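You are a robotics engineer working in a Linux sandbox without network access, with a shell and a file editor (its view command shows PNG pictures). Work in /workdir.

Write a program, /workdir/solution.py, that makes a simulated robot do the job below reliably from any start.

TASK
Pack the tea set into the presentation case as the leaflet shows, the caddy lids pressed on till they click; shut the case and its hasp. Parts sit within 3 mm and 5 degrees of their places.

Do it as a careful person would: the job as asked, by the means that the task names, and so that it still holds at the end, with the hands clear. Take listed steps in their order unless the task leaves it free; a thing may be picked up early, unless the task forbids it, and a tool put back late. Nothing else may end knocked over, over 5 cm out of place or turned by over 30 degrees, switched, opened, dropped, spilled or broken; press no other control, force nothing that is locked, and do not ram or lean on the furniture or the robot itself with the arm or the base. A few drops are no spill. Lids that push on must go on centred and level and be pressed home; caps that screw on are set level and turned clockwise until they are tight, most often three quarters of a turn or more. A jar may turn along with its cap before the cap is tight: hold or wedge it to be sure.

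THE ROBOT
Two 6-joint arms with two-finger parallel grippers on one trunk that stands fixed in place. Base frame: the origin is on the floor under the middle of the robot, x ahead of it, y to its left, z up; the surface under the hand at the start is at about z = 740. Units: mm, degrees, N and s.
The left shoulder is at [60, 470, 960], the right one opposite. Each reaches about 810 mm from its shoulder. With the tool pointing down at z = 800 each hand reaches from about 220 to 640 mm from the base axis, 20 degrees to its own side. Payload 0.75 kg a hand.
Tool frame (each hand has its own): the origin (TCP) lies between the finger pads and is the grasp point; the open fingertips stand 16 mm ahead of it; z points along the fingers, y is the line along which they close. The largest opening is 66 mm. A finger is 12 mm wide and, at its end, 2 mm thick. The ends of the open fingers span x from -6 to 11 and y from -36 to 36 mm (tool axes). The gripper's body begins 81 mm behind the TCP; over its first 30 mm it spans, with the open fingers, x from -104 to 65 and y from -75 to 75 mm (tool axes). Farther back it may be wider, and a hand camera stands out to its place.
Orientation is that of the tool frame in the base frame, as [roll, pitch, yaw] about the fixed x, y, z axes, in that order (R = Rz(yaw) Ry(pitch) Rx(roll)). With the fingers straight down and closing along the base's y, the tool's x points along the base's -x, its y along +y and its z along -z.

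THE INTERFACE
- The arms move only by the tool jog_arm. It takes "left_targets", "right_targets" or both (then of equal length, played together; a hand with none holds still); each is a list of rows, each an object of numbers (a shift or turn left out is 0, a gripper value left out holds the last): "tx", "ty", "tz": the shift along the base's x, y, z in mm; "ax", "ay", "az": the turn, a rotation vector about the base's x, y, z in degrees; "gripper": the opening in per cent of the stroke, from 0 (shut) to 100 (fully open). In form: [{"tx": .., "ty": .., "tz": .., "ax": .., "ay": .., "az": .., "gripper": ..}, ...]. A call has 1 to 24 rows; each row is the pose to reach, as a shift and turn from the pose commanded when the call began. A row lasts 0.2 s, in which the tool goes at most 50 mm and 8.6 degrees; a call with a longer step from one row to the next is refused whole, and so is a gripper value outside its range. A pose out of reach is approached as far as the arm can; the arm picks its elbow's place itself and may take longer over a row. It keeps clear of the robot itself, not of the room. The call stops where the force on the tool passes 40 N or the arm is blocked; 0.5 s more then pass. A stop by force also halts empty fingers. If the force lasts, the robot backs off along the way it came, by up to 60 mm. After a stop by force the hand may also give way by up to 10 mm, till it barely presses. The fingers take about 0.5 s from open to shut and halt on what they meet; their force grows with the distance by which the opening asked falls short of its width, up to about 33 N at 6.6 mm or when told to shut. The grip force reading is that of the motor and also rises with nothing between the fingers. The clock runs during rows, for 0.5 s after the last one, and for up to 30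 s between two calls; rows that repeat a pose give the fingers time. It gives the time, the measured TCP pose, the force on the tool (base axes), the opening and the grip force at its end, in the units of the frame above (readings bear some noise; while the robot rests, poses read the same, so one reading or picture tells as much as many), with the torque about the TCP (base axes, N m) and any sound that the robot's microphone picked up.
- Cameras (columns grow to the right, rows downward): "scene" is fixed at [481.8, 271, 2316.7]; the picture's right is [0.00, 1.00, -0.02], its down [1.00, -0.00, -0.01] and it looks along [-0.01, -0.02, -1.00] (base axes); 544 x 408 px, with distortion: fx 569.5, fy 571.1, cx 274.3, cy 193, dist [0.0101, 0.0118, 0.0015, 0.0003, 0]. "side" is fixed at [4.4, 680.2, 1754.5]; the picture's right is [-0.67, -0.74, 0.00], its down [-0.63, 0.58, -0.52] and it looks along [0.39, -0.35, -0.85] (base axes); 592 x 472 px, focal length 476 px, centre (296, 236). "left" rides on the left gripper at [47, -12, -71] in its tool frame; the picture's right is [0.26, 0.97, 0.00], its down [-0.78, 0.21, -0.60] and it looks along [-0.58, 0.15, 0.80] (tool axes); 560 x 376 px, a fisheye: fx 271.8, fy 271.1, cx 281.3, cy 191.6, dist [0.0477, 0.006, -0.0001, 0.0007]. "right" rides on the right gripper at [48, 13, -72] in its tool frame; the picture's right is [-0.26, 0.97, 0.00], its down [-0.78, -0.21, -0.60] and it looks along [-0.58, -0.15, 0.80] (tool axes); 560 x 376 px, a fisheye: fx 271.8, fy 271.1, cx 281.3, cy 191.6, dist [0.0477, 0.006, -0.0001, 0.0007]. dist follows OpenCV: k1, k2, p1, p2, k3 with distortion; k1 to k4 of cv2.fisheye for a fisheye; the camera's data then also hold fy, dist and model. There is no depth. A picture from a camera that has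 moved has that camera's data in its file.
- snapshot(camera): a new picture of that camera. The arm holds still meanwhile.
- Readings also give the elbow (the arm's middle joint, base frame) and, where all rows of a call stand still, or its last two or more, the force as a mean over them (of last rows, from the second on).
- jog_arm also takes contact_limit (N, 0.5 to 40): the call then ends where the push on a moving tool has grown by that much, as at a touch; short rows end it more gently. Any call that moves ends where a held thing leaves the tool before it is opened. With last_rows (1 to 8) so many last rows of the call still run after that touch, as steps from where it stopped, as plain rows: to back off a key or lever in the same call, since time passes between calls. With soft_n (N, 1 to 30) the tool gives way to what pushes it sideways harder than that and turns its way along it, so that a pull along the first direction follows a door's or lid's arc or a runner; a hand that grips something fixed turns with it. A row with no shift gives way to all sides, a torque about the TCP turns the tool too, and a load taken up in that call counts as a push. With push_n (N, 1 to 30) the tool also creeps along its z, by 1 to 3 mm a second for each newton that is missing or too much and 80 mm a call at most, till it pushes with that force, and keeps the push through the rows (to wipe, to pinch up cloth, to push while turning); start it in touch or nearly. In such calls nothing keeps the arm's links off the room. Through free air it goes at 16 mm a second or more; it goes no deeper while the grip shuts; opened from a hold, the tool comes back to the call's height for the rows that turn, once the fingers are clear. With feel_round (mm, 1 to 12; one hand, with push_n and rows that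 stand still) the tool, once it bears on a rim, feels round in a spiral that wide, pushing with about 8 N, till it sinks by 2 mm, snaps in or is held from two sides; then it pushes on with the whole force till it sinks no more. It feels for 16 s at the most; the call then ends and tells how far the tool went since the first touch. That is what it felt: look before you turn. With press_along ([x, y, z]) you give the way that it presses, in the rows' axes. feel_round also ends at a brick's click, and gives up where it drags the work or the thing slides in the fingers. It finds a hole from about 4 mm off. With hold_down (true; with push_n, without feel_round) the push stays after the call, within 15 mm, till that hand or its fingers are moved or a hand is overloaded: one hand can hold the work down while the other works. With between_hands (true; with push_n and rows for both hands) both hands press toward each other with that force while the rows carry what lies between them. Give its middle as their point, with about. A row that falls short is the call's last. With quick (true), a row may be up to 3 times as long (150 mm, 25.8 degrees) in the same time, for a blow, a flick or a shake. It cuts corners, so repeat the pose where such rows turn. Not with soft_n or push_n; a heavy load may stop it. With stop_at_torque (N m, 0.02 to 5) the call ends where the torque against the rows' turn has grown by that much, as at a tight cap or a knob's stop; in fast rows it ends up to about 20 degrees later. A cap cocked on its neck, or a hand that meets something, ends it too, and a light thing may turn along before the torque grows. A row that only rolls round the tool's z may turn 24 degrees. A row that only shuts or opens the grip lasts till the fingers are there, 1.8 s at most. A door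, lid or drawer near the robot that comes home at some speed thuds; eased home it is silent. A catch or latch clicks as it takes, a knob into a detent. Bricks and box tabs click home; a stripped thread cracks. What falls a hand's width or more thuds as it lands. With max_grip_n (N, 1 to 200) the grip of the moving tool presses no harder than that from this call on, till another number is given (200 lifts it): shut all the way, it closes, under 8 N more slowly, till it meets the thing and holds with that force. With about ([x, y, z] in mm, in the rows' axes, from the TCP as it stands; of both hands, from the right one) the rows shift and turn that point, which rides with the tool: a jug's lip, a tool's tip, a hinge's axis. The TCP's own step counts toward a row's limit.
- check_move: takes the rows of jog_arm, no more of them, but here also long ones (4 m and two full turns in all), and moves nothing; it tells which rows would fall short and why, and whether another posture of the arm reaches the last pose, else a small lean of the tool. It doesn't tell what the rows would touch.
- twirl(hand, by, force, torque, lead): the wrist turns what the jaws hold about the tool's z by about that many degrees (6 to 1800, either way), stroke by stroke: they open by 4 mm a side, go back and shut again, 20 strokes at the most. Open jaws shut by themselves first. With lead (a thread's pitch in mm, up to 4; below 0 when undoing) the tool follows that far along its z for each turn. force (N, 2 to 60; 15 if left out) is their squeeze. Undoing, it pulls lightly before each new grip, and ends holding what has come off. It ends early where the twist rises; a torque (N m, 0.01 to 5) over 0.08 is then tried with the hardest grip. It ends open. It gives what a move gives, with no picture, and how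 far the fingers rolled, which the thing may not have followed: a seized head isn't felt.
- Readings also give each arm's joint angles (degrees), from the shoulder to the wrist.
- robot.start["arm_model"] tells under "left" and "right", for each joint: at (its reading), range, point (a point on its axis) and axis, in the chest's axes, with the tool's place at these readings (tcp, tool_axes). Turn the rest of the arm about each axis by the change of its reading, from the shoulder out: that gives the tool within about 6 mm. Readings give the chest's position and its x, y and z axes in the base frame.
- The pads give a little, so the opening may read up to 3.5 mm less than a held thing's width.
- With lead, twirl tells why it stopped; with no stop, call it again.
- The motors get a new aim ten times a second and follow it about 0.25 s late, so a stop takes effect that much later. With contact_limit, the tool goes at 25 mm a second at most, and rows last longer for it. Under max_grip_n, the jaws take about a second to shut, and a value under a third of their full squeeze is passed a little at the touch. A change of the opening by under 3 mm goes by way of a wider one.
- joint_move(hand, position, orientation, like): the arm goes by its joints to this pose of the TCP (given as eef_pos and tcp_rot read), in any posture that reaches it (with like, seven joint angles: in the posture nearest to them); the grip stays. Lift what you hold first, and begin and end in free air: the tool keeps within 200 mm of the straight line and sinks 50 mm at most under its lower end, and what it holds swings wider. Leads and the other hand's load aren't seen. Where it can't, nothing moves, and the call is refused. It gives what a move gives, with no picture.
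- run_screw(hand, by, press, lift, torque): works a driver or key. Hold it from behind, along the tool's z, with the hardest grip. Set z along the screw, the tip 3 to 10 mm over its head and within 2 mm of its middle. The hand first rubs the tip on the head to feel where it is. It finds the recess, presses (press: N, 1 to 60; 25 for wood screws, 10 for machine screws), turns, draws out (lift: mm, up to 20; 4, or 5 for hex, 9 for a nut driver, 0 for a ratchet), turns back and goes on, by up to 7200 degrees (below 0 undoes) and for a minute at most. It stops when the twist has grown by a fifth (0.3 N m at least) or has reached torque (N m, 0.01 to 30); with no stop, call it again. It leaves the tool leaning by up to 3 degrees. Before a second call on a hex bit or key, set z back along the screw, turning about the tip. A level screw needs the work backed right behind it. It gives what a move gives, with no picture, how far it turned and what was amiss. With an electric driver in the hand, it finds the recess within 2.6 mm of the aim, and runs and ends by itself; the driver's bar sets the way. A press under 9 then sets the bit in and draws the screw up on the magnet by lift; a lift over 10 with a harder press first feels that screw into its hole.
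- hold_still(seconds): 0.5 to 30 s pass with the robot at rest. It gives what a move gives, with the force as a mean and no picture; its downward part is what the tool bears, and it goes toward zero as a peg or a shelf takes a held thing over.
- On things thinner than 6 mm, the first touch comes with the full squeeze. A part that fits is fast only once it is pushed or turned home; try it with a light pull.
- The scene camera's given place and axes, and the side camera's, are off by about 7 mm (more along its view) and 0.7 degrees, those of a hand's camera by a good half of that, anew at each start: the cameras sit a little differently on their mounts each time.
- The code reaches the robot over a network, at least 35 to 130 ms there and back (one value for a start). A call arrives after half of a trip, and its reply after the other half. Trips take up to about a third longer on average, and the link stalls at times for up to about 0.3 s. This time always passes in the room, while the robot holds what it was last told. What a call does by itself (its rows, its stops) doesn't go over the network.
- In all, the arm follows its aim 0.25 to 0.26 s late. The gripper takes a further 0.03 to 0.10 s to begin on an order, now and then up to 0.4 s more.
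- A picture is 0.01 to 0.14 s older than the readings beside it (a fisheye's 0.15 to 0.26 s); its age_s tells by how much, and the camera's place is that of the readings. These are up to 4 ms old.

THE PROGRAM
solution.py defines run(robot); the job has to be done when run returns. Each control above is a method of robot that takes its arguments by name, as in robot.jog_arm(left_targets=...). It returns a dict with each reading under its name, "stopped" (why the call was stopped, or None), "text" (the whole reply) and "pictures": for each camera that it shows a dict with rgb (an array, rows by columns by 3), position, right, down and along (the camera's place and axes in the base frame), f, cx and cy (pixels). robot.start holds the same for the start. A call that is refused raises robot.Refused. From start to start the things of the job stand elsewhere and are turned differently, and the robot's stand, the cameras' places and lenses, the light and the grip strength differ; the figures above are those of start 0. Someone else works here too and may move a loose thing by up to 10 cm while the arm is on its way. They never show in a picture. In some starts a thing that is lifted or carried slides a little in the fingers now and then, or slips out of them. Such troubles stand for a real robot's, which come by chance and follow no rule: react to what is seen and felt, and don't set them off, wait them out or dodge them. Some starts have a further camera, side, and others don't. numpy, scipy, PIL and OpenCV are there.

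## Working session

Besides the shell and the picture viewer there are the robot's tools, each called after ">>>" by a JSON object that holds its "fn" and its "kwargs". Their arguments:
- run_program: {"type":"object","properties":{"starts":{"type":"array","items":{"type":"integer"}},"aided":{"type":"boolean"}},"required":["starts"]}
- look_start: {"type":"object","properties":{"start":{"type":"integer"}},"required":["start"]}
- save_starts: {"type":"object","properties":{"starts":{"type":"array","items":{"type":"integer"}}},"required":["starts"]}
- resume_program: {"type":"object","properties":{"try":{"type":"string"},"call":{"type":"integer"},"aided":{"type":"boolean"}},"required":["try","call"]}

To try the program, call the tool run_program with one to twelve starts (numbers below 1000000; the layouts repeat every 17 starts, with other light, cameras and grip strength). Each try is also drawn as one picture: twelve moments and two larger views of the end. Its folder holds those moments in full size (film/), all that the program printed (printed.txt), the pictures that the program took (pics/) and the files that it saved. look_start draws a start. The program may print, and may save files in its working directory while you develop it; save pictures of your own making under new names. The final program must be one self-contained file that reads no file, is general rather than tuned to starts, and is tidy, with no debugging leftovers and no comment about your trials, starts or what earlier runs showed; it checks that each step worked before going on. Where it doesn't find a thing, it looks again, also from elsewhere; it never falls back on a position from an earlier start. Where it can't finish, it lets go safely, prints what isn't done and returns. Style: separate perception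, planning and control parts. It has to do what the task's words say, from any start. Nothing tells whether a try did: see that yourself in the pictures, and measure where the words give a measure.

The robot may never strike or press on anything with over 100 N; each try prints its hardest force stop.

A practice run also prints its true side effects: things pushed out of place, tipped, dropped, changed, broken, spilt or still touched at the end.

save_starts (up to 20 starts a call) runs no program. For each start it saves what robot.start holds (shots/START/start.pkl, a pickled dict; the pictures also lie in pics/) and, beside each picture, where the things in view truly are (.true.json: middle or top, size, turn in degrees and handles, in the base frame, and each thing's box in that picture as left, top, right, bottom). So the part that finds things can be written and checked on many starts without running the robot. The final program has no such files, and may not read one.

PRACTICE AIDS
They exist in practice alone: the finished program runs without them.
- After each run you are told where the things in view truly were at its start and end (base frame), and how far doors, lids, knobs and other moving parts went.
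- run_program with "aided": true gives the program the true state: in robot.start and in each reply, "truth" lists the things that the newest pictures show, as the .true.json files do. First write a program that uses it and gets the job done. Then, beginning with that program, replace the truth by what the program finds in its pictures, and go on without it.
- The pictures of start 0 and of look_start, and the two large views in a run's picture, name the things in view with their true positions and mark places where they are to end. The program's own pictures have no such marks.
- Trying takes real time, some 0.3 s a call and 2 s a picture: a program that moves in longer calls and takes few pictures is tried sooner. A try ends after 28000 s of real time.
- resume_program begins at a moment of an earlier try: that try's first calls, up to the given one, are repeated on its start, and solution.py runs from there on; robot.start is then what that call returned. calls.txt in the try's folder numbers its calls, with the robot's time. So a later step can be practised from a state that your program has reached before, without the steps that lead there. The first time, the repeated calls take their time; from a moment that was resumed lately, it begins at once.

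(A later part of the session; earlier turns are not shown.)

```bash
cd /workdir && cat src/n_rig.py src/m_control.py
```

```text
SLANTING = 46.0  # degrees from the upright at which a view shows a part's tilt well


class Rig:
    """Both arms, with their cameras, in the world."""

    def __init__(self, robot):
        self.robot = robot
        self.calibration = Calibration(robot.start, {side: Linkage(robot.start, side) for side in SIDES})
        self.world = World(self.calibration)
        self.eyes = Eyes(robot, self.world)
        self.arms = [Arm(robot, side, self.calibration) for side in SIDES]
        self.vain_eyes = []  # where the cameras were in searches that have left a part missing

    def other(self, arm):
        return self.arms[arm is self.arms[0]]

    def parking_pose(self, arm):
        middle = self.world.middle[1]
        y = max(middle + 380.0, 430.0) if arm.side == 'left' else max(middle - 480.0, -470.0)
        azimuth = arm.linkage.azimuth(vec(330.0, y, 0.0))
        return pose(arm.linkage.shoulder + 265.0 * bearing(azimuth), tool_axes(azimuth))

    def parked_hand(self, arm):
        return block(*HAND_BOUNDS, self.parking_pose(arm))

    def solids_for(self, arm, but=()):
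        """All that the arm has to keep clear of, the other hand as it is parked included."""
        return self.world.solids(but) + [self.parked_hand(self.other(arm))]

    def admits(self, arm, poses, room):
        """Which poses leave so much room to the arm with its hand open, and are like none that it has failed at."""
        good = arm_room(arm.linkage, poses, hand_balls(FULL_GAP), self.solids_for(arm)) > room
        good &= arm.linkage.solve(poses)[1] > 8.0
        for T in arm.shunned:
            good &= ~are_alike(poses, T)
        return good

    def is_parked(self, arm):
        return norm(arm.miss(self.parking_pose(arm))) < 30.0

    def park(self, arm):
        if not self.is_parked(arm):
            solids = self.world.solids([arm.load]) + [block(*HAND_BOUNDS, self.other(arm).pose)]
            self._go(arm, self.parking_pose(arm), solids, None if arm.load else FULL_GAP)

    def park_both(self):
        for arm in self.arms:
            self.park(arm)

    def travel(self, arm, goal, gap=None):
        """Takes the hand and its load to a pose, after the other one has made way."""
        self.park(self.other(arm))
        self._go(arm, goal, self.solids_for(arm, [arm.load]), gap)

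    def _go(self, arm, goal, solids, gap):
        """Follows a route; if it can be, a load stays well over the table."""
        over_table = self.world.edge + 70.0 if arm.load else -np.inf
        limits = [(20.0, over_table), (12.0, over_table)] + [(12.0, -np.inf)] * bool(arm.load) + [(5.0, -np.inf)]
        routes = (plan_route(arm.linkage, arm.pose, goal, arm.balls(gap or 0.0), solids, *limit) for limit in limits)
        route = next(filter(None, routes), None)
        if not route or arm.follow(route, rest=2, gap=gap)['stopped'] or arm.settle(goal, 12.0, tries=1) > 15.0:
            arm.shunned.append(goal)
            raise Trouble('the %s arm %s' % (arm.side, 'was held up on its way' if route else 'finds no free way'))

    def take_hold(self, arm, grasp, width, force):
        """Shuts the fingers on the case or on something packed; the grasp is given in the case's frame."""
        world = self.world
        self.travel(arm, backed_off(world.case @ grasp, HOVER), width + OPEN_PLAY)
        self.check_case(arm)
        arm.follow([backed_off(world.case @ grasp, 20.0)], rest=2)
        self.check_case(arm)
        if not arm.reach_in(world.case @ grasp, 20.0):
            raise Trouble('the case cannot be reached as it was seen')
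        arm.set_gap(0.0, max_grip_n=force)
        say('   grip', arm.miss(world.case @ grasp), 'gap', arm.gap)  #DEV
        if abs(arm.gap - width) > 6.0:
            raise Trouble('the fingers have missed their hold')

    def check_case(self, arm):
        if 'case' in self.eyes.look(arm).astray:
            raise Trouble('the case is not where it was')

    def get_bearings(self):
        """Moves the hands aside and finds the case and the boards; gives the view from above."""
        world, pictures = self.world, self.robot.start['pictures']
        if not world.board_names and not world.survey_from_above(self.eyes.overhead(pictures['scene'])):
            raise Trouble('the case or a board is not in sight')
        self.park_both()
        return self.eyes.find_landmarks()

    def take_stock(self):
        """Looks for the parts whose places are not known, and takes closer looks at whatever is in doubt."""
        world = self.world
        world.unknown = []
        views = self.survey(self.busy_points(self.get_bearings()))
        visited = []
        for rounds_left in (3, 2, 1, 0):
            found, doubtful = find_parts(world, views)
            fresh = [spot for spot in doubtful if all(norm(spot - other) > 25.0 for other in visited)]
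            unsure = [part for part in found
                      if rounds_left and any(norm((part.middle - spot)[:2]) < 35.0 for spot in fresh)]
            world.parts += [part for part in found if part not in unsure]
            say('  stock', [(p.shape.name, round(p.merit, 2), p.middle.round(), round(p.tilt)) for p in found if p.merit < 0.7 or len(found) < 4], 'unsure', len(unsure), 'spots', len(fresh), 'missing', [s.name for s in world.missing()])  #DEV
            world.unknown = [spot for spot in doubtful if world.missing()
                             and all(norm((part.middle - spot)[:2]) > 35.0 for part in world.parts)]
            if not world.missing() or not fresh or not rounds_left:
                break
            for spot in fresh[:len(world.missing()) + 1]:
                visited.append(spot)
                views += self.close_looks(spot)
        self.vain_eyes = self.vain_eyes + [view.eye for view in views] if world.missing() else []

    def close_looks(self, spot, slants=(0.0, SLANTING)):
        """Close views of a spot from different sides, as nearly as can be at these angles from the upright."""
        options = []
        for arm in self.arms:
            poses = close_viewpoints(arm.linkage, spot + 10.0 * UP)
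            eyes = (poses @ self.calibration.mount(arm.side))[:, :3, 3]
            good = self.admits(arm, poses, 14.0) & ~self.world.behind_case(eyes, spot[None], 10.0)[:, 0]
            options += [(arm, T, unit(eye - spot)) for T, eye in zip(poses[good], eyes[good])]
        views = []
        for slant in slants:
            costs = [abs(angle_between(sight, UP) - slant) + 15.0 * self.is_parked(arm) + 0.1 * lean_of(T)
                     for arm, T, sight in options]
            if options:
                arm, T, sight = options[np.argmin(costs)]
                options = [option for option in options if angle_between(option[2], sight) > 28.0]
                self.travel(arm, T, FULL_GAP)
                views.append(self.eyes.look(arm))
        return views

    def outlooks(self, arm, points):
        """The poses from which the arm's camera can look down at the table, each with how well it shows each point."""
        poses = viewpoints(arm.linkage)
        poses = poses[self.admits(arm, poses, 25.0)]
        cameras = poses @ self.calibration.mount(arm.side)
        return poses, np.concatenate([sight_quality(self.world, self.eyes.blank[arm.side], cameras[i:i + 100], points)
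                                      for i in range(0, len(poses), 100)])

    def acquaint(self, arm):
        """Takes the view that shows most of the landmarks, to learn the arm's errors."""
        world = self.world
        points = np.vstack([apply(T, world.landmark_outline(name, 900.0 * UP).point[::3] + UP)
                            for name, T in world.landmarks().items()])
        poses, qualities = self.outlooks(arm, points)
        self.travel(arm, poses[np.sqrt(qualities).sum(1).argmax()], FULL_GAP)
        return self.eyes.look(arm)

    def survey(self, points, most=16):
        """Takes views till each point has been shown well twice; gives the views."""
        options = [(arm, T, quality) for arm in self.arms for T, quality in zip(*self.outlooks(arm, points))]
        qualities = np.array([option[2] for option in options])
        places = np.array([T[:3, 3] for _, T, _ in options])
        eyes = np.array([(T @ self.calibration.mount(arm.side))[:3, 3] for arm, T, _ in options])
        for eye in self.vain_eyes:
            qualities[np.linalg.norm(eyes - eye, axis=1) < 70.0] *= 0.5
        chosen, need, enough = [], np.full(len(points), 2.0), max(0.03 * len(points), 1.5)
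        while len(chosen) < most:
            gains = np.minimum(qualities, need) @ np.minimum(need, 1.5)
            if gains.max() < enough:
                break
            best = gains.argmax()
            chosen.append(options[best][:2])
            need = np.maximum(need - qualities[best], 0.0)
            nearby = np.linalg.norm(places - places[best], axis=1) < 90.0
            qualities[nearby] *= np.where(qualities[best] > 0.2, 0.2, 1.0)
        views = []
        for arm in sorted(self.arms, key=self.is_parked):
            poses = [T for owner, T in chosen if owner is arm]
            if not self.world.parts:
                views.append(self.acquaint(arm))
            while poses:
                ways = [norm((arm.linkage.solve(T)[0] - arm.angles) * vec(2, 2, 2, 1, 1, 0.5)) for T in poses]
                T = poses.pop(np.argmin(ways))
                if self.admits(arm, T[None], 12.0)[0]:
                    self.travel(arm, T, FULL_GAP)
                    views.append(self.eyes.look(arm))
        for view in views:
            self.eyes.relocate(view)
        return views

    def busy_points(self, view):
        """Points of the work area in which an overhead view shows neither bare ground nor a known part."""
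        chart, world = Chart(view, TABLE_Z + 15.0), self.world
        known = np.zeros_like(view.hidden)
        for hull in world.covers():
            paint_hull(known, view, hull)
        busy = ~among(chart.labels, (TABLE, BOARD)) & (sample(grown(known, 2), view.project(chart.points)) == 0)
        busy = cv2.dilate(cv2.morphologyEx(np.uint8(busy), cv2.MORPH_OPEN, np.ones((3, 3))), np.ones((5, 5)))
        points = chart.points[::5, ::5][busy[::5, ::5] > 0]
        points = points[world.in_work_area(points) & ~world.over_case(points, 15.0)]
        in_case = apply(world.case, [(x, y, INSERT_TOP) for x in range(-140, 141, 35) for y in range(-80, 81, 40)])
        return np.vstack([points, in_case]) if world.parts else points

# ======================================================================
# Control: moving a soft arm accurately
# ======================================================================

ROW_KEYS = ('tx', 'ty', 'tz', 'ax', 'ay', 'az')
LONGEST_ROW, CREEP = (48.0, 8.3), (10.0, 4.0)  # mm and degrees a row


def subdivided(start, path, pace):
    """The path from the start on, with further poses so that none lies more than a pace from the last."""
    return [T for a, b in zip([start, *path], path) for T in between(a, b, *pace)]


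class Drive:
    """A Kalman filter on how an arm trails its command: by gravity, by a dead band against its motion, and by a drift.

    The commanded pose itself is never read, so a shift of it and a turn about its own axes are estimated too.
    """
    OFFSET, SAG, BAND, DRIFT = (slice(i, i + 6) for i in range(0, 24, 6))
    NOISE, WANDER = vec(0.12, 0.1, 0.12, 0.14, 0.15, 0.2), vec(0.05, 0.14, 0.12, 0.1, 0.1, 0.08)

    def __init__(self, linkage, angles):
        self.linkage = linkage
        sags, sag_spreads = vec(0, -0.8, -0.55, -0.4, -0.2, 0), vec(0, 0.12, 0.15, 0.6, 0.5, 0)
        bands, band_spreads = vec(0.11, 0.68, 0.43, 0.09, 0.12, 0.18), vec(0.03, 0.08, 0.06, 0.04, 0.04, 0.05)
        self.x = np.r_[np.zeros(6), sags, bands, np.zeros(6)]
        self.P = np.diag(np.r_[np.zeros(6), sag_spreads, band_spreads, self.WANDER] ** 2)
        self.command = None
        self.restart(angles)

    def restart(self, angles):
        """Guesses the command afresh from where the arm rests."""
        self.command = self.linkage.tool(angles + self.lag(angles, 0.0))
        self.P[self.OFFSET], self.P[:, self.OFFSET] = 0.0, 0.0
        self.P[self.OFFSET, self.OFFSET] = np.diag(vec(3.0, 3.0, 4.0, 0.8, 0.8, 0.4) ** 2)

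    def terms(self, angles, lead):
        """The factors of the sags, the dead bands and the drifts in the joints' lags; lead is from -1 to 1."""
        loads = self.linkage.loads(angles)
        return loads, lead * (1 + vec(0, 0.8, 0.3, 0, 0, 0) * (np.abs(loads) - 1)), np.ones_like(loads)

    def lag(self, angles, lead):
        blocks = self.SAG, self.BAND, self.DRIFT
        return sum(term * self.x[block] for term, block in zip(self.terms(angles, lead), blocks))

    def wander(self, travel):
        keep = 0.97 * math.exp(-travel / 40.0)
        self.x[self.DRIFT] *= keep
        self.P[self.DRIFT] *= keep
        self.P[:, self.DRIFT] *= keep
        self.P[self.DRIFT, self.DRIFT] += np.diag(self.WANDER ** 2 * (1 - keep ** 2))

    def _offset(self, step):
        return pose(self.command[:3, 3] + step[:3], self.command[:3, :3] @ turn(step[3:]))

    def learn(self, angles, lead, slid):
        """Takes in where the joints that slid came to rest."""
        steps = np.vstack([np.zeros(6), 0.01 * np.eye(6)])
        aims = self.linkage.solve(np.array([self._offset(step) for step in steps]))[0]
        H = np.hstack([(aims[0] - aims[1:]).T / 0.01] + [np.diag(term) for term in self.terms(angles, lead)])[slid]
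        surprise = (aims[0] - angles - self.lag(angles, lead))[slid]
        S = H @ self.P @ H.T + np.diag(self.NOISE[slid] ** 2)
        S *= max(1.0, surprise @ np.linalg.solve(S, surprise) / 20.0)
        gain = self.P @ H.T @ np.linalg.inv(S)
        self.x += gain @ surprise
        self.P -= gain @ H @ self.P
        self.command = self._offset(self.x[self.OFFSET])
        self.x[self.OFFSET] = 0.0


class Arm:
    """Takes a tool to true poses."""

    def __init__(self, robot, side, calibration):
        self.robot, self.side, self.calibration = robot, side, calibration
        self.linkage = calibration.linkages[side]
        self.load, self.hold, self.clicked = None, None, False
        self.shunned = []  # poses to which it has failed to get
        self.take(robot.start)
        self.drive = Drive(self.linkage, self.angles)

    def take(self, reading):
        self.angles = self.linkage.solve(read_pose(reading, self.side))[0]
        self.gap = reading[self.side + '_finger_gap']
        self.force = np.array(reading[self.side + '_force'], float)  #DEV
        self.calibration.travel(self.side, self.angles)
        self.carry(self.load, self.hold)

    def carry(self, part, hold):
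        """From now on the part, if any, rides with the tool, at the pose hold in its frame."""
        self.load, self.hold = part, hold
        if part:
            part.T = self.pose @ hold

    def balls(self, gap=0.0):
        """The hand, with the fingers at least so wide, and its load, as balls in the tool's frame."""
        balls = hand_balls(max(self.gap, gap))
        if self.load:
            points = apply(self.hold, np.vstack(self.load.shape.hulls))
            balls = np.vstack([balls, np.c_[points, np.zeros(len(points))]])
        return balls

    @property
    def pose(self):
        return self.calibration.tool(self.side, self.angles)

    def send(self, commands, **options):
        """Plays commanded poses; gap sets the fingers' opening (mm) from the first row on."""
        gap = options.pop('gap', None)
        extra = {} if gap is None else {'gripper': float(np.clip(100.0 * gap / FULL_GAP, 0.0, 100.0))}
        while commands:
            commands = subdivided(self.drive.command, commands, LONGEST_ROW)
            chunk, commands, begin = commands[:24], commands[24:], self.angles
            rows = [dict(zip(ROW_KEYS, difference(T, self.drive.command).tolist()), **extra) for T in chunk]
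            try:
                reply = self.robot.jog_arm(**{self.side + '_targets': rows}, **options)
            except self.robot.Refused as refusal:
                raise Trouble('a move was refused: %s' % refusal)
            self.take(reply)
            self.clicked |= any(sound in (reply.get('heard') or '') for sound in ('snap', 'click'))
            self.drive.command = chunk[-1]
            self.drive.wander(norm(self.angles - begin))
            if reply['stopped'] or 'out of reach' in reply['text']:
                self.drive.restart(self.angles)
            if reply['stopped']:
                break
        if self.load and gap is None and self.gap < self.load.grip.width - 7.0:
            raise Lost(self.load, 'has slipped out of the fingers')
        return reply

    def follow(self, path, pace=(36.0, 7.0), free=True, rest=1, **options):
        """Moves through true poses. Only a free move, which touches nothing, tells how the joints trail."""
        begin, leads = self.angles, [np.zeros(6)]
        goals = self.calibration.angles_for(self.side, np.array(subdivided(self.pose, path, pace)))[0]
        goals = np.vstack([np.linspace(a, b, 2 + int(np.abs(b - a).max() / (JOINT_PACE + 1.0)))[1:]
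                           for a, b in zip([begin, *goals], goals)])
        for step in np.diff(np.vstack([begin, goals]), axis=0):
            leads.append(np.clip(leads[-1] + 14.0 * step, -1.0, 1.0))
        aims = np.clip(goals + self.drive.lag(goals, np.array(leads[1:])), *(self.linkage.limits + [0.2, -0.2]).T)
        commands = list(self.linkage.tool(aims))
        reply = self.send(commands + commands[-1:] * rest, **options)
        slid = (np.abs(leads[-1]) > 0.95) & (np.abs(self.angles - begin) > 0.06)
        if free and not reply['stopped'] and 'out of reach' not in reply['text'] and slid.any():
            self.drive.learn(self.angles, leads[-1], slid)
        return reply

    def miss(self, T, point=(0.0, 0.0, 0.0)):
        """How far a point of the tool is from where it is with the tool at T."""
        return apply(self.pose, point) - apply(T, point)

    def height_over(self, seat):
        """How far the load's foot is above where it is with the tool at the seat."""
        return self.miss(seat, self.hold[:3, 3])[2]

    def settle(self, T, tolerance, point=(0.0, 0.0, 0.0), tries=4):
        """Corrects the pose till the point is within the tolerance, or twice that in height."""
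        for _ in range(tries):
            if norm(self.miss(T, point) * vec(1, 1, 0.5)) < tolerance:
                break
            self.follow([T], rest=2)
        return norm(self.miss(T, point) * vec(1, 1, 0.5))

    def reach_in(self, goal, clear):
        """Lines up so far clear of a pose and creeps to it along the tool's axis; tells whether it got there."""
        self.settle(backed_off(goal, clear), 1.5)
        self.follow([goal], CREEP, rest=2)
        say('   reached', self.miss(goal))  #DEV
        arrived = norm(self.miss(goal)) < 7.0 and self.settle(goal, 1.6, tries=2) < 3.5
        self.relax()
        return arrived

    def relax(self):
        """Takes the strain off the joints, so that the tool neither presses nor creeps on."""
        self.follow([self.pose], free=False)

    def descend(self, seat, height):
        """Lowers the load toward a height over its seat; gives the height to which it has got."""
        self.follow([shifted(seat, UP * height)], (4.0, 4.0) if self.height_over(seat) < height + 14.0 else CREEP,
                    free=False, rest=2)
        say('   lowered', self.miss(seat, self.hold[:3, 3]), 'aim %.1f' % height)  #DEV
        return self.height_over(seat)

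    def back_off(self, distance=HOVER):
        self.follow([backed_off(self.pose, min(20.0, distance)), backed_off(self.pose, distance)], (20.0, 6.0), rest=2)

    def set_gap(self, gap, **options):
        return self.send([self.drive.command], gap=gap, **options)
```

```bash
cd /workdir && cat src/f_layout.py; grep -n "CUP\|SAUCER" src/*.py | head -40; cat exp/cl.py exp/mkck.py exp/nv.py; ls runs | tail -14
```

```text
# ======================================================================
# Perception: the table, the boards and the case in the overhead picture
# ======================================================================

class Chart:
    """A grid on a level plane over the table."""
    low, cell, shape = vec(120.0, -1000.0), 4.0, (230, 500)

    def __init__(self, view, height):
        self.view, self.height = view, height
        self.points = self.point(np.moveaxis(np.indices(self.shape), 0, -1))
        self.labels = sample(view.labels, view.project(self.points), GREY, cv2.INTER_NEAREST)

    def point(self, index):
        xy = self.low + self.cell * np.asarray(index)
        return np.concatenate([xy, np.full(xy.shape[:-1] + (1,), self.height)], -1)

    def stencil(self, centre, size, shapes):
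        """Paints convex shapes, given as (points, label), as they would show in a square of the chart."""
        canvas = np.full((2 * size + 1,) * 2, TABLE, np.uint8)
        eye = self.view.eye
        for points, label in shapes:
            flat = eye + (points - eye) * ((self.height - eye[2]) / (points[:, 2] - eye[2]))[:, None]
            cells = np.round((flat - centre)[:, 1::-1] / self.cell + size).astype(np.int32)
            cv2.fillConvexPoly(canvas, cv2.convexHull(cells), int(label))
        return canvas

    def search(self, near, reach, yaws, size, shapes, worth):
        """The pose near a point at which the shapes agree best; worth[painted label] scores each seen label."""
        reach = int(reach / self.cell)
        index = np.round((near[:2] - self.low) / self.cell).astype(int)
        centre = self.point(index)
        margin = size + reach
        seen = np.pad(self.labels, margin, constant_values=GREY)[
            index[0]:index[0] + 2 * margin + 1, index[1]:index[1] + 2 * margin + 1]
        gain = {label: np.float32([scores.get(k, 0.0) for k in range(CLOTH + 1)])[seen]
                for label, scores in worth.items()}
        best = (-np.inf, None)
        for yaw in yaws:
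            T = pose([centre[0], centre[1], TABLE_Z], turn_z(yaw))
            painted = self.stencil(centre, size, shapes(T))
            total = sum(cv2.matchTemplate(gain[label], np.float32(painted == label), cv2.TM_CCORR) for label in gain)
            shift = np.array(np.unravel_index(total.argmax(), total.shape)) - reach
            if total.max() > best[0]:
                best = (total.max(), shifted(T, np.r_[shift * self.cell, 0.0]))
        return best[1], best[0] * self.cell ** 2

    def densest(self, mask, width):
        density = cv2.GaussianBlur(np.float32(mask), (0, 0), width / self.cell)
        return self.point(np.unravel_index(density.argmax(), self.shape))


def spot_case(view, lid_angles, last=None):
    """The case's rough pose, near its last one if any, and the angle of its lid, in an overhead view; or None."""
    chart = Chart(view, TABLE_Z + INSERT_TOP)

    def shapes(T, lid_angle):
        lid = T @ lid_pose(lid_angle)
        painted = [(apply(T, box_points(*CASE_BOX)), NAVY),
                   (apply(T, box_points(vec(*-CASE_INNER, INSERT_TOP), vec(*CASE_INNER, INSERT_TOP))), LINING),
                   (apply(lid, box_points(*LID_BOX)), NAVY)]
        if apply(inverse(lid), view.eye)[2] < CASE_TOP:
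            painted.append((apply(lid, box_points(vec(*-CASE_INNER, CASE_TOP), vec(*CASE_INNER, CASE_TOP))), BAMBOO))
        return painted

    outside = {TABLE: -1.0, BOARD: -0.5}
    worth = {NAVY: {NAVY: 1.0, LINING: -1.0, **outside}, LINING: {LINING: 1.0, NAVY: -1.0, **outside},
             BAMBOO: {LINING: 0.5, NAVY: 0.5, **outside}}
    if last is None:
        near = chart.densest(cv2.erode(np.uint8(among(chart.labels, (LINING, NAVY))), np.ones((5, 5))), 90.0)
        reach, yaws, least = 240.0, np.arange(0, 360, 8), 15000
    else:
        near, reach, yaws, least = last[:3, 3], 160.0, heading(last[:3, 0]) + np.arange(-64, 65, 8), 35000
    fits = []
    for angle in lid_angles:
        T, score = chart.search(near, reach, yaws, 85, lambda T: shapes(T, angle), worth)
        T, score = chart.search(T[:3, 3], 24.0, heading(T[:3, 0]) + np.arange(-7, 8), 85,
                                lambda T: shapes(T, angle), worth)
        fits.append((score, T, angle))
    say('   case seen', [(round(f[0]), f[2]) for f in fits])  #DEV
    score, T, angle = max(fits, key=lambda fit: fit[0])
    return (T, angle) if score > least else None


def spot_boards(view):
    """Rough poses of the wooden boards in an overhead view, the left one first."""
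    chart = Chart(view, TABLE_Z + BOARD_THICK)
    corners = box_points(vec(*-BOARD_HALF, BOARD_THICK), vec(*BOARD_HALF, BOARD_THICK))
    wood = cv2.erode(np.uint8(chart.labels == BOARD), np.ones((5, 5)))
    boards = []
    for _ in range(2):
        near, yaws = chart.densest(wood, 80.0), np.arange(-40, 41, 4)
        for reach in (100.0, 16.0):
            T, score = chart.search(near, reach, yaws, 60, lambda T: [(apply(T, corners), BOARD)],
                                    {BOARD: {BOARD: 1.0, TABLE: -2.0}})
            near, yaws = T[:3, 3], heading(T[:3, 0]) + np.arange(-3, 3.1, 0.5)
        wood[np.all(np.abs(apply(inverse(T), chart.points)[..., :2]) < BOARD_HALF + 60, -1)] = 0
        if score > 15000:
            boards.append(T)
    return sorted(boards, key=lambda T: -T[1, 3])


def spot_leaflet(view):
    """The corners of the largest bright, grey patch on the table in an overhead view, or None."""
    chart = Chart(view, TABLE_Z)
    brightness = sample(view.image @ np.float32(BRIGHTER), view.project(chart.points))
    table = np.median(brightness[chart.labels == TABLE])
    paper = np.uint8((chart.labels == GREY) & (brightness > 1.35 * table) & (chart.points[..., 0] > 550))
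    paper = cv2.morphologyEx(cv2.morphologyEx(paper, cv2.MORPH_CLOSE, np.ones((3, 3))), cv2.MORPH_OPEN, np.ones((3, 3)))
    contours = cv2.findContours(paper, cv2.RETR_EXTERNAL, cv2.CHAIN_APPROX_SIMPLE)[0]
    hulls = [cv2.convexHull(contour) for contour in contours]
    hulls = [hull for hull in hulls if cv2.contourArea(hull) * chart.cell ** 2 > 25000]
    if not hulls:
        return None
    return chart.point(cv2.approxPolyDP(max(hulls, key=cv2.contourArea), 2.0, True)[:, 0, ::-1])
src/e_turned.py:203:SAUCER = Turned('saucer', [(27.6, 0, WOOD), (28.1, 13.2, WOOD), (27.9, 13.8, WOOD)],
src/e_turned.py:205:CUP = Turned('cup', [(r, h, CHINA) for r, h in ((12.3, 0), (12.3, 3), (16.5, 7.1), (20.8, 14), (22.9, 23), (25, 33.5),
src/e_turned.py:213:           GREEN_LID: 1, SAUCER: 4, CUP: 4, SCOOP: 1}
src/j_find.py:6:SHAPES_OF_MATERIAL = [((BROWN,), 0.5, (SAUCER,)), ((RED, RUST), 0.01, (RED_CADDY, RED_LID)),
src/j_find.py:8:                      ((GREY, DARK), 0.5, (CUP, TEAPOT, PITCHER, INFUSER, SIEVE, POT_LID))]
src/l_grasp.py:8:SHARP_FEET = {RED_CADDY: 8.0, GREEN_CADDY: 8.0, RED_LID: 8.0, GREEN_LID: 8.0, POT_LID: 8.0, SAUCER: 6.0, SCOOP: 3.0}
src/l_places.py:34:    saucers = [in_well('saucer %d' % number, SAUCER) for number in (1, 2, 3, 4)]
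src/l_places.py:37:            + [on_top('cup' + saucer.name[-2:], CUP, saucer, 9.0) for saucer in saucers]
src/o_handle.py:9:DELICATE = (INFUSER, SIEVE, CUP)  # they need no squeeze while they hang upright
src/o_handle.py:198:        if part.shape is SAUCER and views and angle_between(views[0].eye - part.top, UP) < SLANTING - 8.0:
src/o_handle.py:221:        if part.shape is CUP and part.tilt > 3.5 and self.refusals[place] == 2:
"pictures of a clean run, fed to a job from a dev run of the same start"
from ck import *
from mont import mont
def picture(run,n):
    f=glob.glob(f'/workdir/runs/{run}/pics/{n:03d}_*.png')[0]
    return f.split('_')[-1][:-4], dict(json.load(open(f[:-3]+'json')),rgb=cv2.imread(f)[...,::-1].copy())
def feed(job,run,n,gap=None):
    cam,p=picture(run,n); rig=job.rig; rig.robot.o={'pictures':{cam:p}}
    if cam=='scene': return rig.eyes.find_landmarks()
    arm=rig.arms[cam=='right']
    arm.angles=arm.linkage.solve(camera_pose(p)@inverse(rig.calibration.base[cam]))[0]; rig.calibration.travel(cam,arm.angles)
    if gap: arm.gap=gap
    arm.carry(arm.load,arm.hold)
    v=rig.eyes._glance(arm); print(n,cam,v.support,v.astray); return v
def show_fit(job,v,s=1.0,reach=3):
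    W=job.world; cov=job.rig.eyes._covered(v,4); items=[]
    for name,T in W.landmarks().items():
        e=W.landmark_outline(name,apply(inverse(T),v.eye)).placed(T); m=v.match(e,reach,cov); P=e.point[m.visible]
        if len(P):
            miss=m.misses(v,P); ok=m.found&(np.abs(miss)<.9); items+=[(P[ok],(0,255,0)),(P[~ok],(0,0,255))]
    return draw(v,items,s)
def job_from(run,upto,first=None):
    s=int(run.split('start')[1]); job=Job(Fake(shot(s))); rig=job.rig
    rig.world.survey_from_above(rig.eyes.overhead(rig.robot.start['pictures']['scene']))
    ns=sorted(int(os.path.basename(f).split('_')[0]) for f in glob.glob(f'/workdir/runs/{run}/pics/*.png'))
    for n in ns:
        if 0<n<=upto: feed(job,run,n,66)
    return job
def pose_at(job,run,n):
    cam,p=picture(run,n); C=job.rig.calibration
    return C.tool(cam,C.linkages[cam].solve(camera_pose(p)@inverse(C.base[cam]))[0])
"mkck.py RUN uptopic call npacked: a checkpoint for a clean run, with the first places filled"
from cl import *
class S(pickle.Pickler):
    def persistent_id(s,o):
        if isinstance(o,Fake): return ('robot',)
        if isinstance(o,type) and getattr(sol,o.__name__,None) is o and o.__module__=='sol': return ('g',o.__name__)
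        if isinstance(o,(Turned,Scoop)): return ('s',o.name)
        if isinstance(o,Place): return ('p',o.name)
run,upto,call,k=sys.argv[1],*map(int,sys.argv[2:5])
import io,contextlib
s=int(run.split('start')[1]); job=Job(Fake(shot(s))); rig=job.rig; W=job.world
W.survey_from_above(rig.eyes.overhead(rig.robot.start['pictures']['scene']))
files=sorted(glob.glob(f'/workdir/runs/{run}/pics/*.png'))
ns=[(int(os.path.basename(f).split('_')[0]),'scene' in f) for f in files]
last=max(n for n,sc in ns if sc and n<=upto)
first=[n for n,sc in ns if 0<n<last][:22]
for n in first+[n for n,_ in ns if last<=n<=upto]:
    feed(job,run,n,66)
    if n==last: W.parts=[Part(p.shape,W.case@p.T) for p in PLACES[:min(k,9)]]; [setattr(q,'place',p) for q,p in zip(W.parts,PLACES)]
W.parts=[Part(p.shape,W.case@p.T) for p in PLACES[:k]]; [setattr(q,'place',p) for q,p in zip(W.parts,PLACES)]
job.handler.clicked={p for p in PLACES[:k] if p.shape in CADDY_LIDS}
for v in rig.eyes.blank.values(): v.image=v.raw=v.labels=None
with gzip.open(f'/workdir/runs/{run}/ck{call}.pkl','wb',1) as f: S(f,4).dump(job)
print(W.case[:3,3],heading(W.case[:3,0]))
"views of a run's notes: nv.py run n1 n2 ... [full] [half=..]"
from mk import *
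from mont import mont
S={s.name:s for s in TEA_SET}
def notes(run):
    pic=None; out=[]; start=None
    for name,kw,o in calls_of(run,False):
        if name=='start': start=o
        if name=='snapshot': pic=(kw['camera'],o['pictures'][kw['camera']]); tr=o.get('truth')
        if name=='note' and kw['kind']=='view': out.append(dict(kw,pic=pic[1],side=pic[0],truth=tr))
    G={}
    for side in SIDES:
        p=start['pictures'].get(side) if start.get('pictures') else None
        G[side]=white_balance(dict(p,rgb=cv2.imdecode(np.frombuffer(p['rgb'],np.uint8),1))) if p and start['time_s']==0 else np.ones(3)
    for n in out: n['gains']=n.get('gains',G[n['side']])
    return out
def view_of(n):
    p=dict(n['pic'],rgb=cv2.imdecode(np.frombuffer(n['pic']['rgb'],np.uint8),1)); v=View(p,n['cam'],n['gains']); v.hidden=np.unpackbits(n['hidden']).reshape(376,560); return v
def agree(shape,T,v,half=45,n=300,label='',reach=3):
    p=apply(T,shape.middle); e=shape.outline(apply(inverse(T),v.eye)).placed(T); m=v.match(e,reach,v.hidden); P=e.point[m.visible]; miss=m.misses(v,P)
    im=crop(v,p,half,n,(),None); _,pr=gaze(None or vars(sys.modules['sol']),v,p,half,n)
    for u,f,d in zip(pr(P),m.found,miss): cv2.circle(im,(int(u[0]*4),int(u[1]*4)),5,(0,0,255) if not f else (0,255,0) if abs(d)<.9 else (255,100,0) if d>0 else (0,220,255),-1,cv2.LINE_AA,2)
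    cv2.putText(im,label,(2,12),0,.45,(255,255,255)); return im
if __name__=='__main__':
    N={n['n']:n for n in notes(sys.argv[1])}; ims=[]; full='full' in sys.argv
    for a in sys.argv[2:]:
        if not a.isdigit(): continue
        n=N[int(a)]; v=view_of(n); sh=S[n['shape']]; lab='%s %s %.2f'%(a,n['what'],n['merit'])
        if full:
            im=draw(v,[(apply(n['T'],sh.outline(apply(inverse(n['T']),v.eye)).point),(0,0,255))],1.0); cv2.putText(im,lab,(2,12),0,.45,(255,255,255)); ims.append(im)
        else: ims.append(agree(sh,n['T'],v,max(45,sh.span+8),label=lab))
    mont(ims,'v/a.png',3 if full else 5,1)
052_start122
052_start125
055_start132
055_start133
055_start135
055_start136
055_start137
055_start138
055_start139
055_start140
055_start141
055_start142
055_start143
055_start144
```

```bash
cd /workdir && sed -n 1,242p src/e_turned.py; cat src/l_places.py; cat exp/chk.py exp/to.py
```

```text
# ======================================================================
# Shapes: the parts of the tea set. A part's frame lies in the middle of its foot, z along its axis.
# ======================================================================

CHINA, STEEL, WOOD, KNOB = bits(GREY), bits(GREY, DARK) | MIRROR, bits(BROWN), bits(NAVY, CLOTH)
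RED_PAINT, GREEN_PAINT = bits(RED, RUST, BROWN), bits(GREEN, OLIVE)
UPSIDE_DOWN = 125.0  # the tilt from which a part counts as such


def is_lying(T):
    return 35.0 < angle_between(T[:3, 2], UP) < UPSIDE_DOWN


class Grip:
    """Where a part is held: at which height on it, how deep in the fingers, and how wide it is there."""

    def __init__(self, height, depth, width):
        self.height, self.depth, self.width = height, depth, width

    def opening(self, play):
        return min(self.width + play, FULL_GAP)


class Turned:
    """A round part.

    profile: (radius, height, materials from there up) of its outside; rings: (radius, height, change of colour, kind)
    of further edges; tilts: how it can come to rest; grips: (height, depth in the fingers) at which it is held, the
    last one when it is upside down; holds: (shift along x, azimuth) of the ways to hold it.
    """
    round, holds = True, [(0.0, azimuth) for azimuth in range(0, 360, 15)]

    def __init__(self, name, profile, rings, tilts, *grips):
        self.name, self.rings, self.tilts = name, rings, tilts
        self.profile = np.array([row[:2] for row in profile], float)
        self.skins = np.array([row[2] for row in profile])
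        self.radius, self.height = self.profile.max(0)
        self.span = self.radius
        self.grips = [Grip(height, depth, 2 * float(self.radius_at(height))) for height, depth in grips]
        self.middle = vec(0, 0, self.height / 2)
        a = (np.arange(36) + 0.5) * 2 * np.pi / 36
        self.radial = np.c_[np.cos(a), np.sin(a), 0 * a]
        self.body = (self.profile[:, None, :1] * self.radial[::2] + self.profile[:, None, 1:] * UP).reshape(-1, 3)
        self.hulls, self.core = [self.body], self

    def radius_at(self, heights):
        return np.interp(heights, self.profile[:, 1], self.profile[:, 0], left=0.0, right=0.0)

    def distance(self, points):
        h = points[..., 2]
        side = np.hypot(points[..., 0], points[..., 1]) - np.interp(h, self.profile[:, 1], self.profile[:, 0])
        end = np.maximum(-h, h - self.height)
        return np.hypot(np.maximum(side, 0), np.maximum(end, 0)) + np.minimum(np.maximum(side, end), 0)

    def pierced(self, eye, points, front_only):
        """Whether the lines of sight to the points run through the part."""
        d = unit(points - eye)
        level = (self.profile[:, 1] - points[:, 2:]) / np.where(np.abs(d[:, 2:]) < 1e-3, 1e-3, d[:, 2:])
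        nearest = -np.sum(points[:, :2] * d[:, :2], 1) / (np.sum(d[:, :2] ** 2, 1) + 1e-9)
        t = np.c_[level, nearest[:, None] * vec(0.15, 0.5, 1.0)]
        q = points[:, None] + t[..., None] * d[:, None]
        limit = np.c_[np.broadcast_to(self.profile[:, 0], level.shape), self.radius_at(q[:, -3:, 2])]
        inside = np.hypot(q[..., 0], q[..., 1]) < limit - 0.06
        return np.any(inside & (t < -0.3) if front_only else inside, 1)

    def silhouette(self, eye):
        r, h = self.profile.T
        count = len(self.radial)
        radial = np.tile(self.radial, (len(r), 1))
        points = np.repeat(r, count)[:, None] * radial + np.repeat(h, count)[:, None] * UP
        pieces = [Edges(points, np.c_[-radial[:, 1], radial[:, 0], radial[:, 2]], radial, ANY_CHANGE,
                        np.repeat(self.skins | np.roll(self.skins, 1) * (h > 0), count))
                  [(np.repeat(r, count) > 16.8) | (np.arange(len(points)) % 2 == 0)]]
        away, toward = math.hypot(eye[0], eye[1]) + 1e-6, math.atan2(eye[1], eye[0])
        for k in np.flatnonzero(np.diff(h) > 2.5):
            cosine = (r[k] + (eye[2] - h[k]) * (r[k + 1] - r[k]) / (h[k + 1] - h[k])) / away
            for sign in (1, -1) if abs(cosine) < 1 else ():
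                out = bearing(math.degrees(toward + sign * math.acos(cosine)))
                a, b = r[k] * out + h[k] * UP, r[k + 1] * out + h[k + 1] * UP
                seen = math.sqrt(max(norm(b - a) ** 2 - float((b - a) @ unit(a - eye)) ** 2, 0.0))
                if seen > 2.1:
                    pieces.append(Edges.line(a, b, out, ANY_CHANGE, round(seen / 4), self.skins[k]))
        edges = Edges.join(pieces)
        edges = edges[~self.pierced(eye, edges.point, False)]
        outward = unit(np.cross(edges.tangent, edges.point - eye))
        from_axis = edges.point - UP * np.clip(edges.point[:, 2:], 1.0, self.height - 1.0)
        sign = np.sign(np.sum(outward * from_axis, 1))
        return Edges(edges.point, edges.tangent, outward * sign[:, None], ANY_CHANGE, edges.inside)

    def outline(self, eye):
        pieces = [self.silhouette(eye)]
        for radius, height, change, kind in self.rings:
            ring = Edges.circle(height * UP, radius, change, 28)
            if kind == 'mouth':
                opening = ring.point + (eye - ring.point) * (self.height - height) / max(eye[2] - height, 1e-3)
                clear = np.hypot(opening[:, 0], opening[:, 1]) < self.profile[-1, 0] - 1.5
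                pieces.append(ring[clear & (eye[2] > height + 15)])
            elif kind == 'knob':
                pieces.append(ball_edges(eye, height * UP, radius, change))
            else:
                facing = np.sum(ring.outward * unit(eye - ring.point), 1) > 0.25
                keep = facing & ~self.pierced(eye, ring.point, True) & ((eye[2] > height + 2) | (kind == 'band'))
                pieces.append(Edges(ring.point, ring.tangent, -UP, change)[keep])
        return Edges.join(pieces)


def ball_edges(eye, centre, radius, change):
    """The outline of a ball on a lid, as far as the lid does not hide it."""
    edges = Edges.circle(np.zeros(3), radius, change, 12).placed(pose(centre, turn_onto(UP, unit(eye - centre))))
    return edges[(edges.point[:, 2] > centre[2] - 0.6 * radius) & (eye[2] > centre[2])]


class Teapot(Turned):
    """A round body with a spout toward -x and a handle toward +x; these are (x, height, radius) along their middles."""
    round, holds = False, [(0.0, end + azimuth) for end in (0, 180) for azimuth in range(-30, 31, 15)]
    TUBES = (np.array([(-32, 19.5, 5.4), (-41, 23, 5.0), (-46, 33, 4.3), (-49, 41, 3.9), (-55, 46.5, 3.6)]),
             np.array([(29, 38.5, 3.2), (38, 40, 3.2), (46, 35, 3.2), (48.6, 27, 3.2), (46, 19, 3.2), (39, 15, 3.2),
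                       (32, 14, 3.2)]))
    TUBE_BOX = (vec(-58.0, -5.5, 11.0), vec(52.0, 5.5, 49.0))

    def __init__(self, *args):
        super().__init__(*args)
        self.hulls, self.span, self.core = [self.body, box_points(*self.TUBE_BOX)], 58.0, Turned(*args)

    def distance(self, points):
        return np.minimum(super().distance(points), box_distance(points, *self.TUBE_BOX))

    def tubes(self, eye):
        pieces = []
        for tube in self.TUBES:
            knots = np.insert(tube, 1, 0.0, 1)
            samples = np.concatenate([knots[:-1] + t * np.diff(knots, axis=0) for t in (0.25, 0.75)])
            along = np.tile(unit(np.diff(knots[:, :3], axis=0)), (2, 1))
            across = unit(np.cross(along, samples[:, :3] - eye))
            pieces += [Edges(samples[:, :3] + side * samples[:, 3:], along, side, ANY_CHANGE, CHINA)
                       for side in (across, -across)]
        tubes = Edges.join(pieces)
        return tubes[~self.pierced(eye, tubes.point, False)]

    def outline(self, eye):
        return Edges.join([super().outline(eye), self.tubes(eye)])


class Scoop:
    """A trough along x, open at both ends."""
    name, round, tilts = 'scoop', False, (0,)
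    holds = [(x, azimuth) for x in (0.0, -8.0, 8.0, -16.0, 16.0) for azimuth in (0, 180)]
    half_length, radius, inner, height = 55.0, 12.1, 9.7, 15.8
    grips, span, middle = [Grip(14.0, 12.0, 2 * radius)], 56.0, vec(0, 0, height / 2)

    def __init__(self):
        self.box = vec(-self.half_length, -self.radius, 0.0), vec(self.half_length, self.radius, self.height)
        self.body = np.array([(x, sign * y, z) for x in np.linspace(-1, 1, 23) * self.half_length for sign in (1, -1)
                              for y, z in ((6.0, 0.0), (11.0, 6.0), (self.radius, self.height))])
        self.hulls, self.core = [self.body], self

    def distance(self, points):
        return box_distance(points, *self.box)

    def outline(self, eye):
        pieces, angles = [], np.radians(np.linspace(-65.0, 65.0, 9))
        for sign in (1, -1):
            for y, change in ((self.radius, -BRIGHTER), (self.inner, BRIGHTER)):
                end = vec(self.half_length - 2, sign * y, self.height)
                pieces.append(Edges.line(end * vec(-1, 1, 1), end, vec(0, sign, 0), change, 16))
            end, out = vec(sign * self.half_length, 0.0, self.height), vec(sign, 0, 0)
            across = np.c_[0 * angles, np.sin(angles), -np.cos(angles)]
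            pieces.append(Edges(end + self.inner * across, np.cross(across, out), out, ANY_CHANGE))
            for y in (self.inner, -self.radius):
                pieces.append(Edges.line(end + vec(0, y, 0), end + vec(0, y + self.radius - self.inner, 0),
                                         out, ANY_CHANGE, 2))
        return Edges.join(pieces)


def caddy(name, paint, change):
    return Turned(name, [(20.8, 0, paint | MIRROR), (21.0, 44, paint | MIRROR),
                         (19.5, 44.1, STEEL), (19.3, 56.5, STEEL), (18.2, 58, STEEL)],
                  [(18.4, 58, ANY_CHANGE, 'rim'), (21.0, 43.4, change, 'band')], (0, 90), (37.0, 8.0))


def caddy_lid(name, paint):
    return Turned(name, [(21.2, 0, paint), (21.4, 13.1, paint), (20.7, 14, paint)],
                  [(21.0, 13.6, ANY_CHANGE, 'rim')], (0,), (7.5, 11.0))


TEAPOT = Teapot('teapot', [(r, h, CHINA) for r, h in ((20, 0), (26.7, 7), (29.8, 14), (30, 22), (30, 30), (28.9, 38),
                                                       (23, 44), (23, 50))],
                [(19.5, 50, BRIGHTER, 'mouth'), (23, 50, ANY_CHANGE, 'rim')], (0,), (32.0, 12.0))
PITCHER = Turned('pitcher', [(r, h, CHINA) for r, h in ((17.7, 0), (17.7, 3), (25.6, 10.9), (25.8, 49), (25.8, 50))],
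                 [(22.8, 50, BRIGHTER, 'mouth'), (25.9, 49.6, ANY_CHANGE, 'rim')],
                 (0, 90, 180), (38.0, 8.0), (22.0, 8.0))
INFUSER = Turned('infuser', [(r, h, STEEL) for r, h in ((14, 0), (16.9, 3), (17.1, 30.6), (22.8, 30.7), (23, 33))],
                 [(15.7, 33, BRIGHTER, 'mouth'), (23, 33, ANY_CHANGE, 'rim')],
                 (0, 80, 90, 180), (32.0, 11.0), (14.0, 8.0))
SIEVE = Turned('sieve', [(r, h, CHINA) for r, h in ((18, 0), (21.5, 7), (27.2, 12), (28.1, 18), (28, 19))],
               [(25.4, 19, BRIGHTER, 'mouth'), (28, 18.6, ANY_CHANGE, 'rim')], (0, 180), (16.0, 9.0), (13.5, 13.0))
POT_LID = Turned('teapot lid', [(14, 0, CHINA), (14, 7, CHINA), (22.7, 7.1, CHINA), (23.1, 8.9, CHINA),
                                (5, 14, KNOB), (6.5, 19.5, KNOB), (4.5, 23.5, KNOB)],
                 [(6.0, 19.0, -BLUER, 'knob')], (0, 38), (19.5, 12.0))
RED_CADDY, GREEN_CADDY = caddy('red caddy', RED_PAINT, REDDER), caddy('green caddy', GREEN_PAINT, vec(-0.6, 1, -0.4))
CADDY_LIDS = RED_LID, GREEN_LID = caddy_lid('red lid', RED_PAINT), caddy_lid('green lid', GREEN_PAINT)
SAUCER = Turned('saucer', [(27.6, 0, WOOD), (28.1, 13.2, WOOD), (27.9, 13.8, WOOD)],
                [(14.9, 4.8, ANY_CHANGE, 'mouth'), (28, 13.5, ANY_CHANGE, 'rim')], (0,), (11.5, 12.0))
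CUP = Turned('cup', [(r, h, CHINA) for r, h in ((12.3, 0), (12.3, 3), (16.5, 7.1), (20.8, 14), (22.9, 23), (25, 33.5),
                                                (24.9, 34))],
             [(23.1, 34, BRIGHTER, 'mouth'), (25, 33.6, ANY_CHANGE, 'rim')], (0, 63, 180), (32.5, 7.0), (24.0, 11.0))
SCOOP = Scoop()
TEAPOT_NECK = Turned('teapot', [(23, 0, CHINA), (23, 10.3, CHINA), (6.5, 15.4, KNOB), (6.5, 25, KNOB)],
                     [], (0,), (6.0, 12.5))

TEA_SET = {TEAPOT: 1, PITCHER: 1, INFUSER: 1, SIEVE: 1, POT_LID: 1, RED_CADDY: 1, GREEN_CADDY: 1, RED_LID: 1,
           GREEN_LID: 1, SAUCER: 4, CUP: 4, SCOOP: 1}


class Part:
    """One thing of the set, at a pose; merit tells how well the pictures bore that out.

    place is where it is packed; refused tells whether it has been found sitting badly at one.
    """

    def __init__(self, shape, T, merit=0.0):
        self.shape, self.T, self.merit, self.place, self.refused = shape, T, merit, None, False
        self.grip = shape.grips[-1 if self.tilt > UPSIDE_DOWN else 0]

    @property
    def middle(self):
        return apply(self.T, self.shape.middle)

    @property
    def top(self):
        return apply(self.T, UP * self.shape.height)

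    @property
    def tilt(self):
        return angle_between(self.T[:3, 2], UP)

    def is_over(self, other):
        return norm((self.middle - other.middle)[:2]) < 25.0 and self.middle[2] > other.middle[2]

    def hulls(self):
        return [apply(self.T, hull) for hull in self.shape.hulls]

# ======================================================================
# Planning: the places of the parts, in the leaflet's order
# ======================================================================

class Place:
    """Where a part belongs: over a well, its foot at a height, having passed a rim at another (case's frame).

    It is sunk so deep into what bears it, unless it goes over that, as a caddy's lid does.
    """

    def __init__(self, name, shape, well, foot, rim, base=None):
        self.name, self.shape, self.base = name, shape, base
        self.T = pose([*WELLS[well][:2], foot] if well else [0.0, np.mean(SCOOP_SLOT), foot])
        self.entry = rim - foot
        self.sunk = 0.0 if shape in CADDY_LIDS else self.entry


def in_well(name, shape):
    return Place(name, shape, name, INSERT_TOP - WELLS[name][3], INSERT_TOP)


def on_top(name, shape, base, entry):
    rim = base.T[2, 3] + base.shape.height
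    return Place(name, shape, base.name, rim - entry, rim, base)


def leaflet_places():
    teapot, pitcher = in_well('teapot', TEAPOT), in_well('pitcher', PITCHER)
    infuser = on_top('infuser', INFUSER, teapot, 30.3)
    pot_lid = Place('teapot lid', POT_LID, 'teapot', infuser.T[2, 3] + INFUSER.height - 5.3,
                    infuser.T[2, 3] + INFUSER.height, infuser)
    caddies = [in_well('red caddy', RED_CADDY), in_well('green caddy', GREEN_CADDY)]
    saucers = [in_well('saucer %d' % number, SAUCER) for number in (1, 2, 3, 4)]
    return ([teapot, pitcher, infuser, on_top('sieve', SIEVE, pitcher, 9.6), pot_lid] + caddies
            + [on_top(shape.name, shape, caddy, 12.5) for shape, caddy in zip(CADDY_LIDS, caddies)] + saucers
            + [on_top('cup' + saucer.name[-2:], CUP, saucer, 9.0) for saucer in saucers]
            + [Place('scoop', SCOOP, None, INSERT_TOP - SCOOP_SLOT_DEPTH, INSERT_TOP)])


PLACES = leaflet_places()
"ends typed in as: start cx cy yaw; x y z; ..."
import sys,numpy as np
W=np.array([(-89,51.8),(12.2,51.8),(73.2,51.8),(125.3,51.8),(-111,-25.3),(-37,-25.3),(37,-25.3),(111,-25.3),(0,-75.3)])+(0,3.3)
N={774:'pot',785:'inf',808:'plid',777:'pit',801:'sieve',781:'caddy',805:'clid',779:'saucer',793:'cup',782:'scoop'}
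for line in sys.stdin:
    if not line.strip(): continue
    f=[list(map(float,s.split())) for s in line.split(';')]; s,cx,cy,yaw=f[0]; P=np.array(f[1:]); best=None
    for dy in np.arange(-.5,.51,.1):
      for dx in (-.4,0,.4):
       for dz in (-.4,0,.4):
        a=np.radians(yaw+dy); R=np.array([[np.cos(a),-np.sin(a)],[np.sin(a),np.cos(a)]]); Q=(P[:,:2]-(cx+dx,cy+dz))@R
        Q[P[:,2]==774,0]+=1.3
        d=np.linalg.norm(Q[:,None]-W,axis=2).min(1)
        if best is None or (d**2).sum()<(best**2).sum(): best=d
    o=np.argsort(-best)[:3]; print(int(s),[(N.get(int(P[i,2]),'Z?%d'%P[i,2]),round(best[i],1)) for i in o],[int(z) for z in P[:,2] if int(z) not in N])
"to.py RUNPREFIX.. -> true offsets of the packed parts in the case's frame"
from mk import *
import glob, collections
NAMES={'teapot':'teapot','infuser':'infuser','teapot lid':'teapot lid','pitcher':'pitcher','tea sieve':'sieve','red caddy':'red caddy','green caddy':'green caddy','red caddy lid':'red lid','green caddy lid':'green lid','bamboo saucer':'saucer','flowered cup':'cup','bamboo scoop':'scoop'}
ALL=collections.defaultdict(list)
for pre in sys.argv[1:]:
  for f in sorted(glob.glob('runs/%s*/calls.pkl'%pre)):
    run=f.split('/')[1]; C=[c for c in calls_of(run,False) if c[0]!='note']
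    obs=collections.defaultdict(list)
    case=[t for c in C for t in c[2].get('truth') or [] if t['name']=='presentation case'][-1]
    for c in C:
        tr=c[2].get('truth') or []; cs=[t for t in tr if t['name']=='presentation case']
        if not cs: continue
        T=pose([*cs[0]['centre'][:2],740],turn_z(cs[0]['yaw']))@pose([0,3.3,0])
        for t in tr:
            if t['name'] in NAMES:
                p=apply(inverse(T),np.array(t['centre']))
                for pl in PLACES:
                    if pl.shape.name==NAMES[t['name']] and norm(p-apply(pl.T,pl.shape.middle))<9: obs[pl.name].append((cs[0],t,p))
    if len(obs)<10: continue
    # last sighting of each part, and a turn of the case's frame within its rounding
    P={k:v[-1] for k,v in obs.items()}; G={pl.name:apply(pl.T,pl.shape.middle) for pl in PLACES}
    same=[k for k in P if P[k][0]['yaw']==case['yaw']]
    a=min(np.arange(-.6,.61,.1),key=lambda a:sum(norm((turn_z(a)@P[k][2]-G[k])[:2])**2 for k in same))
    out=[]
    for k in G:
        if k in P:
            d=turn_z(a*(k in same))@P[k][2]-G[k]; ALL[k].append(d)
            if norm(d[:2])>2.2 or P[k][1]['tilt']>2: out.append('%s %.1f %s tilt %d'%(k,norm(d[:2]),np.round(d,1),P[k][1]['tilt']))
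    print(run,len(P),'teapot turn',wrap(2*(P['teapot'][1]['yaw']-P['teapot'][0]['yaw']))/2,'scoop turn',wrap(2*(P['scoop'][1]['yaw']-P['scoop'][0]['yaw']))/2 if 'scoop' in P else None,out)
for k,v in ALL.items(): v=np.array(v); print('%-12s'%k,len(v),'mean',np.round(v.mean(0),1),'sd',np.round(v.std(0),1),'max %.1f'%np.hypot(v[:,0],v[:,1]).max())
```

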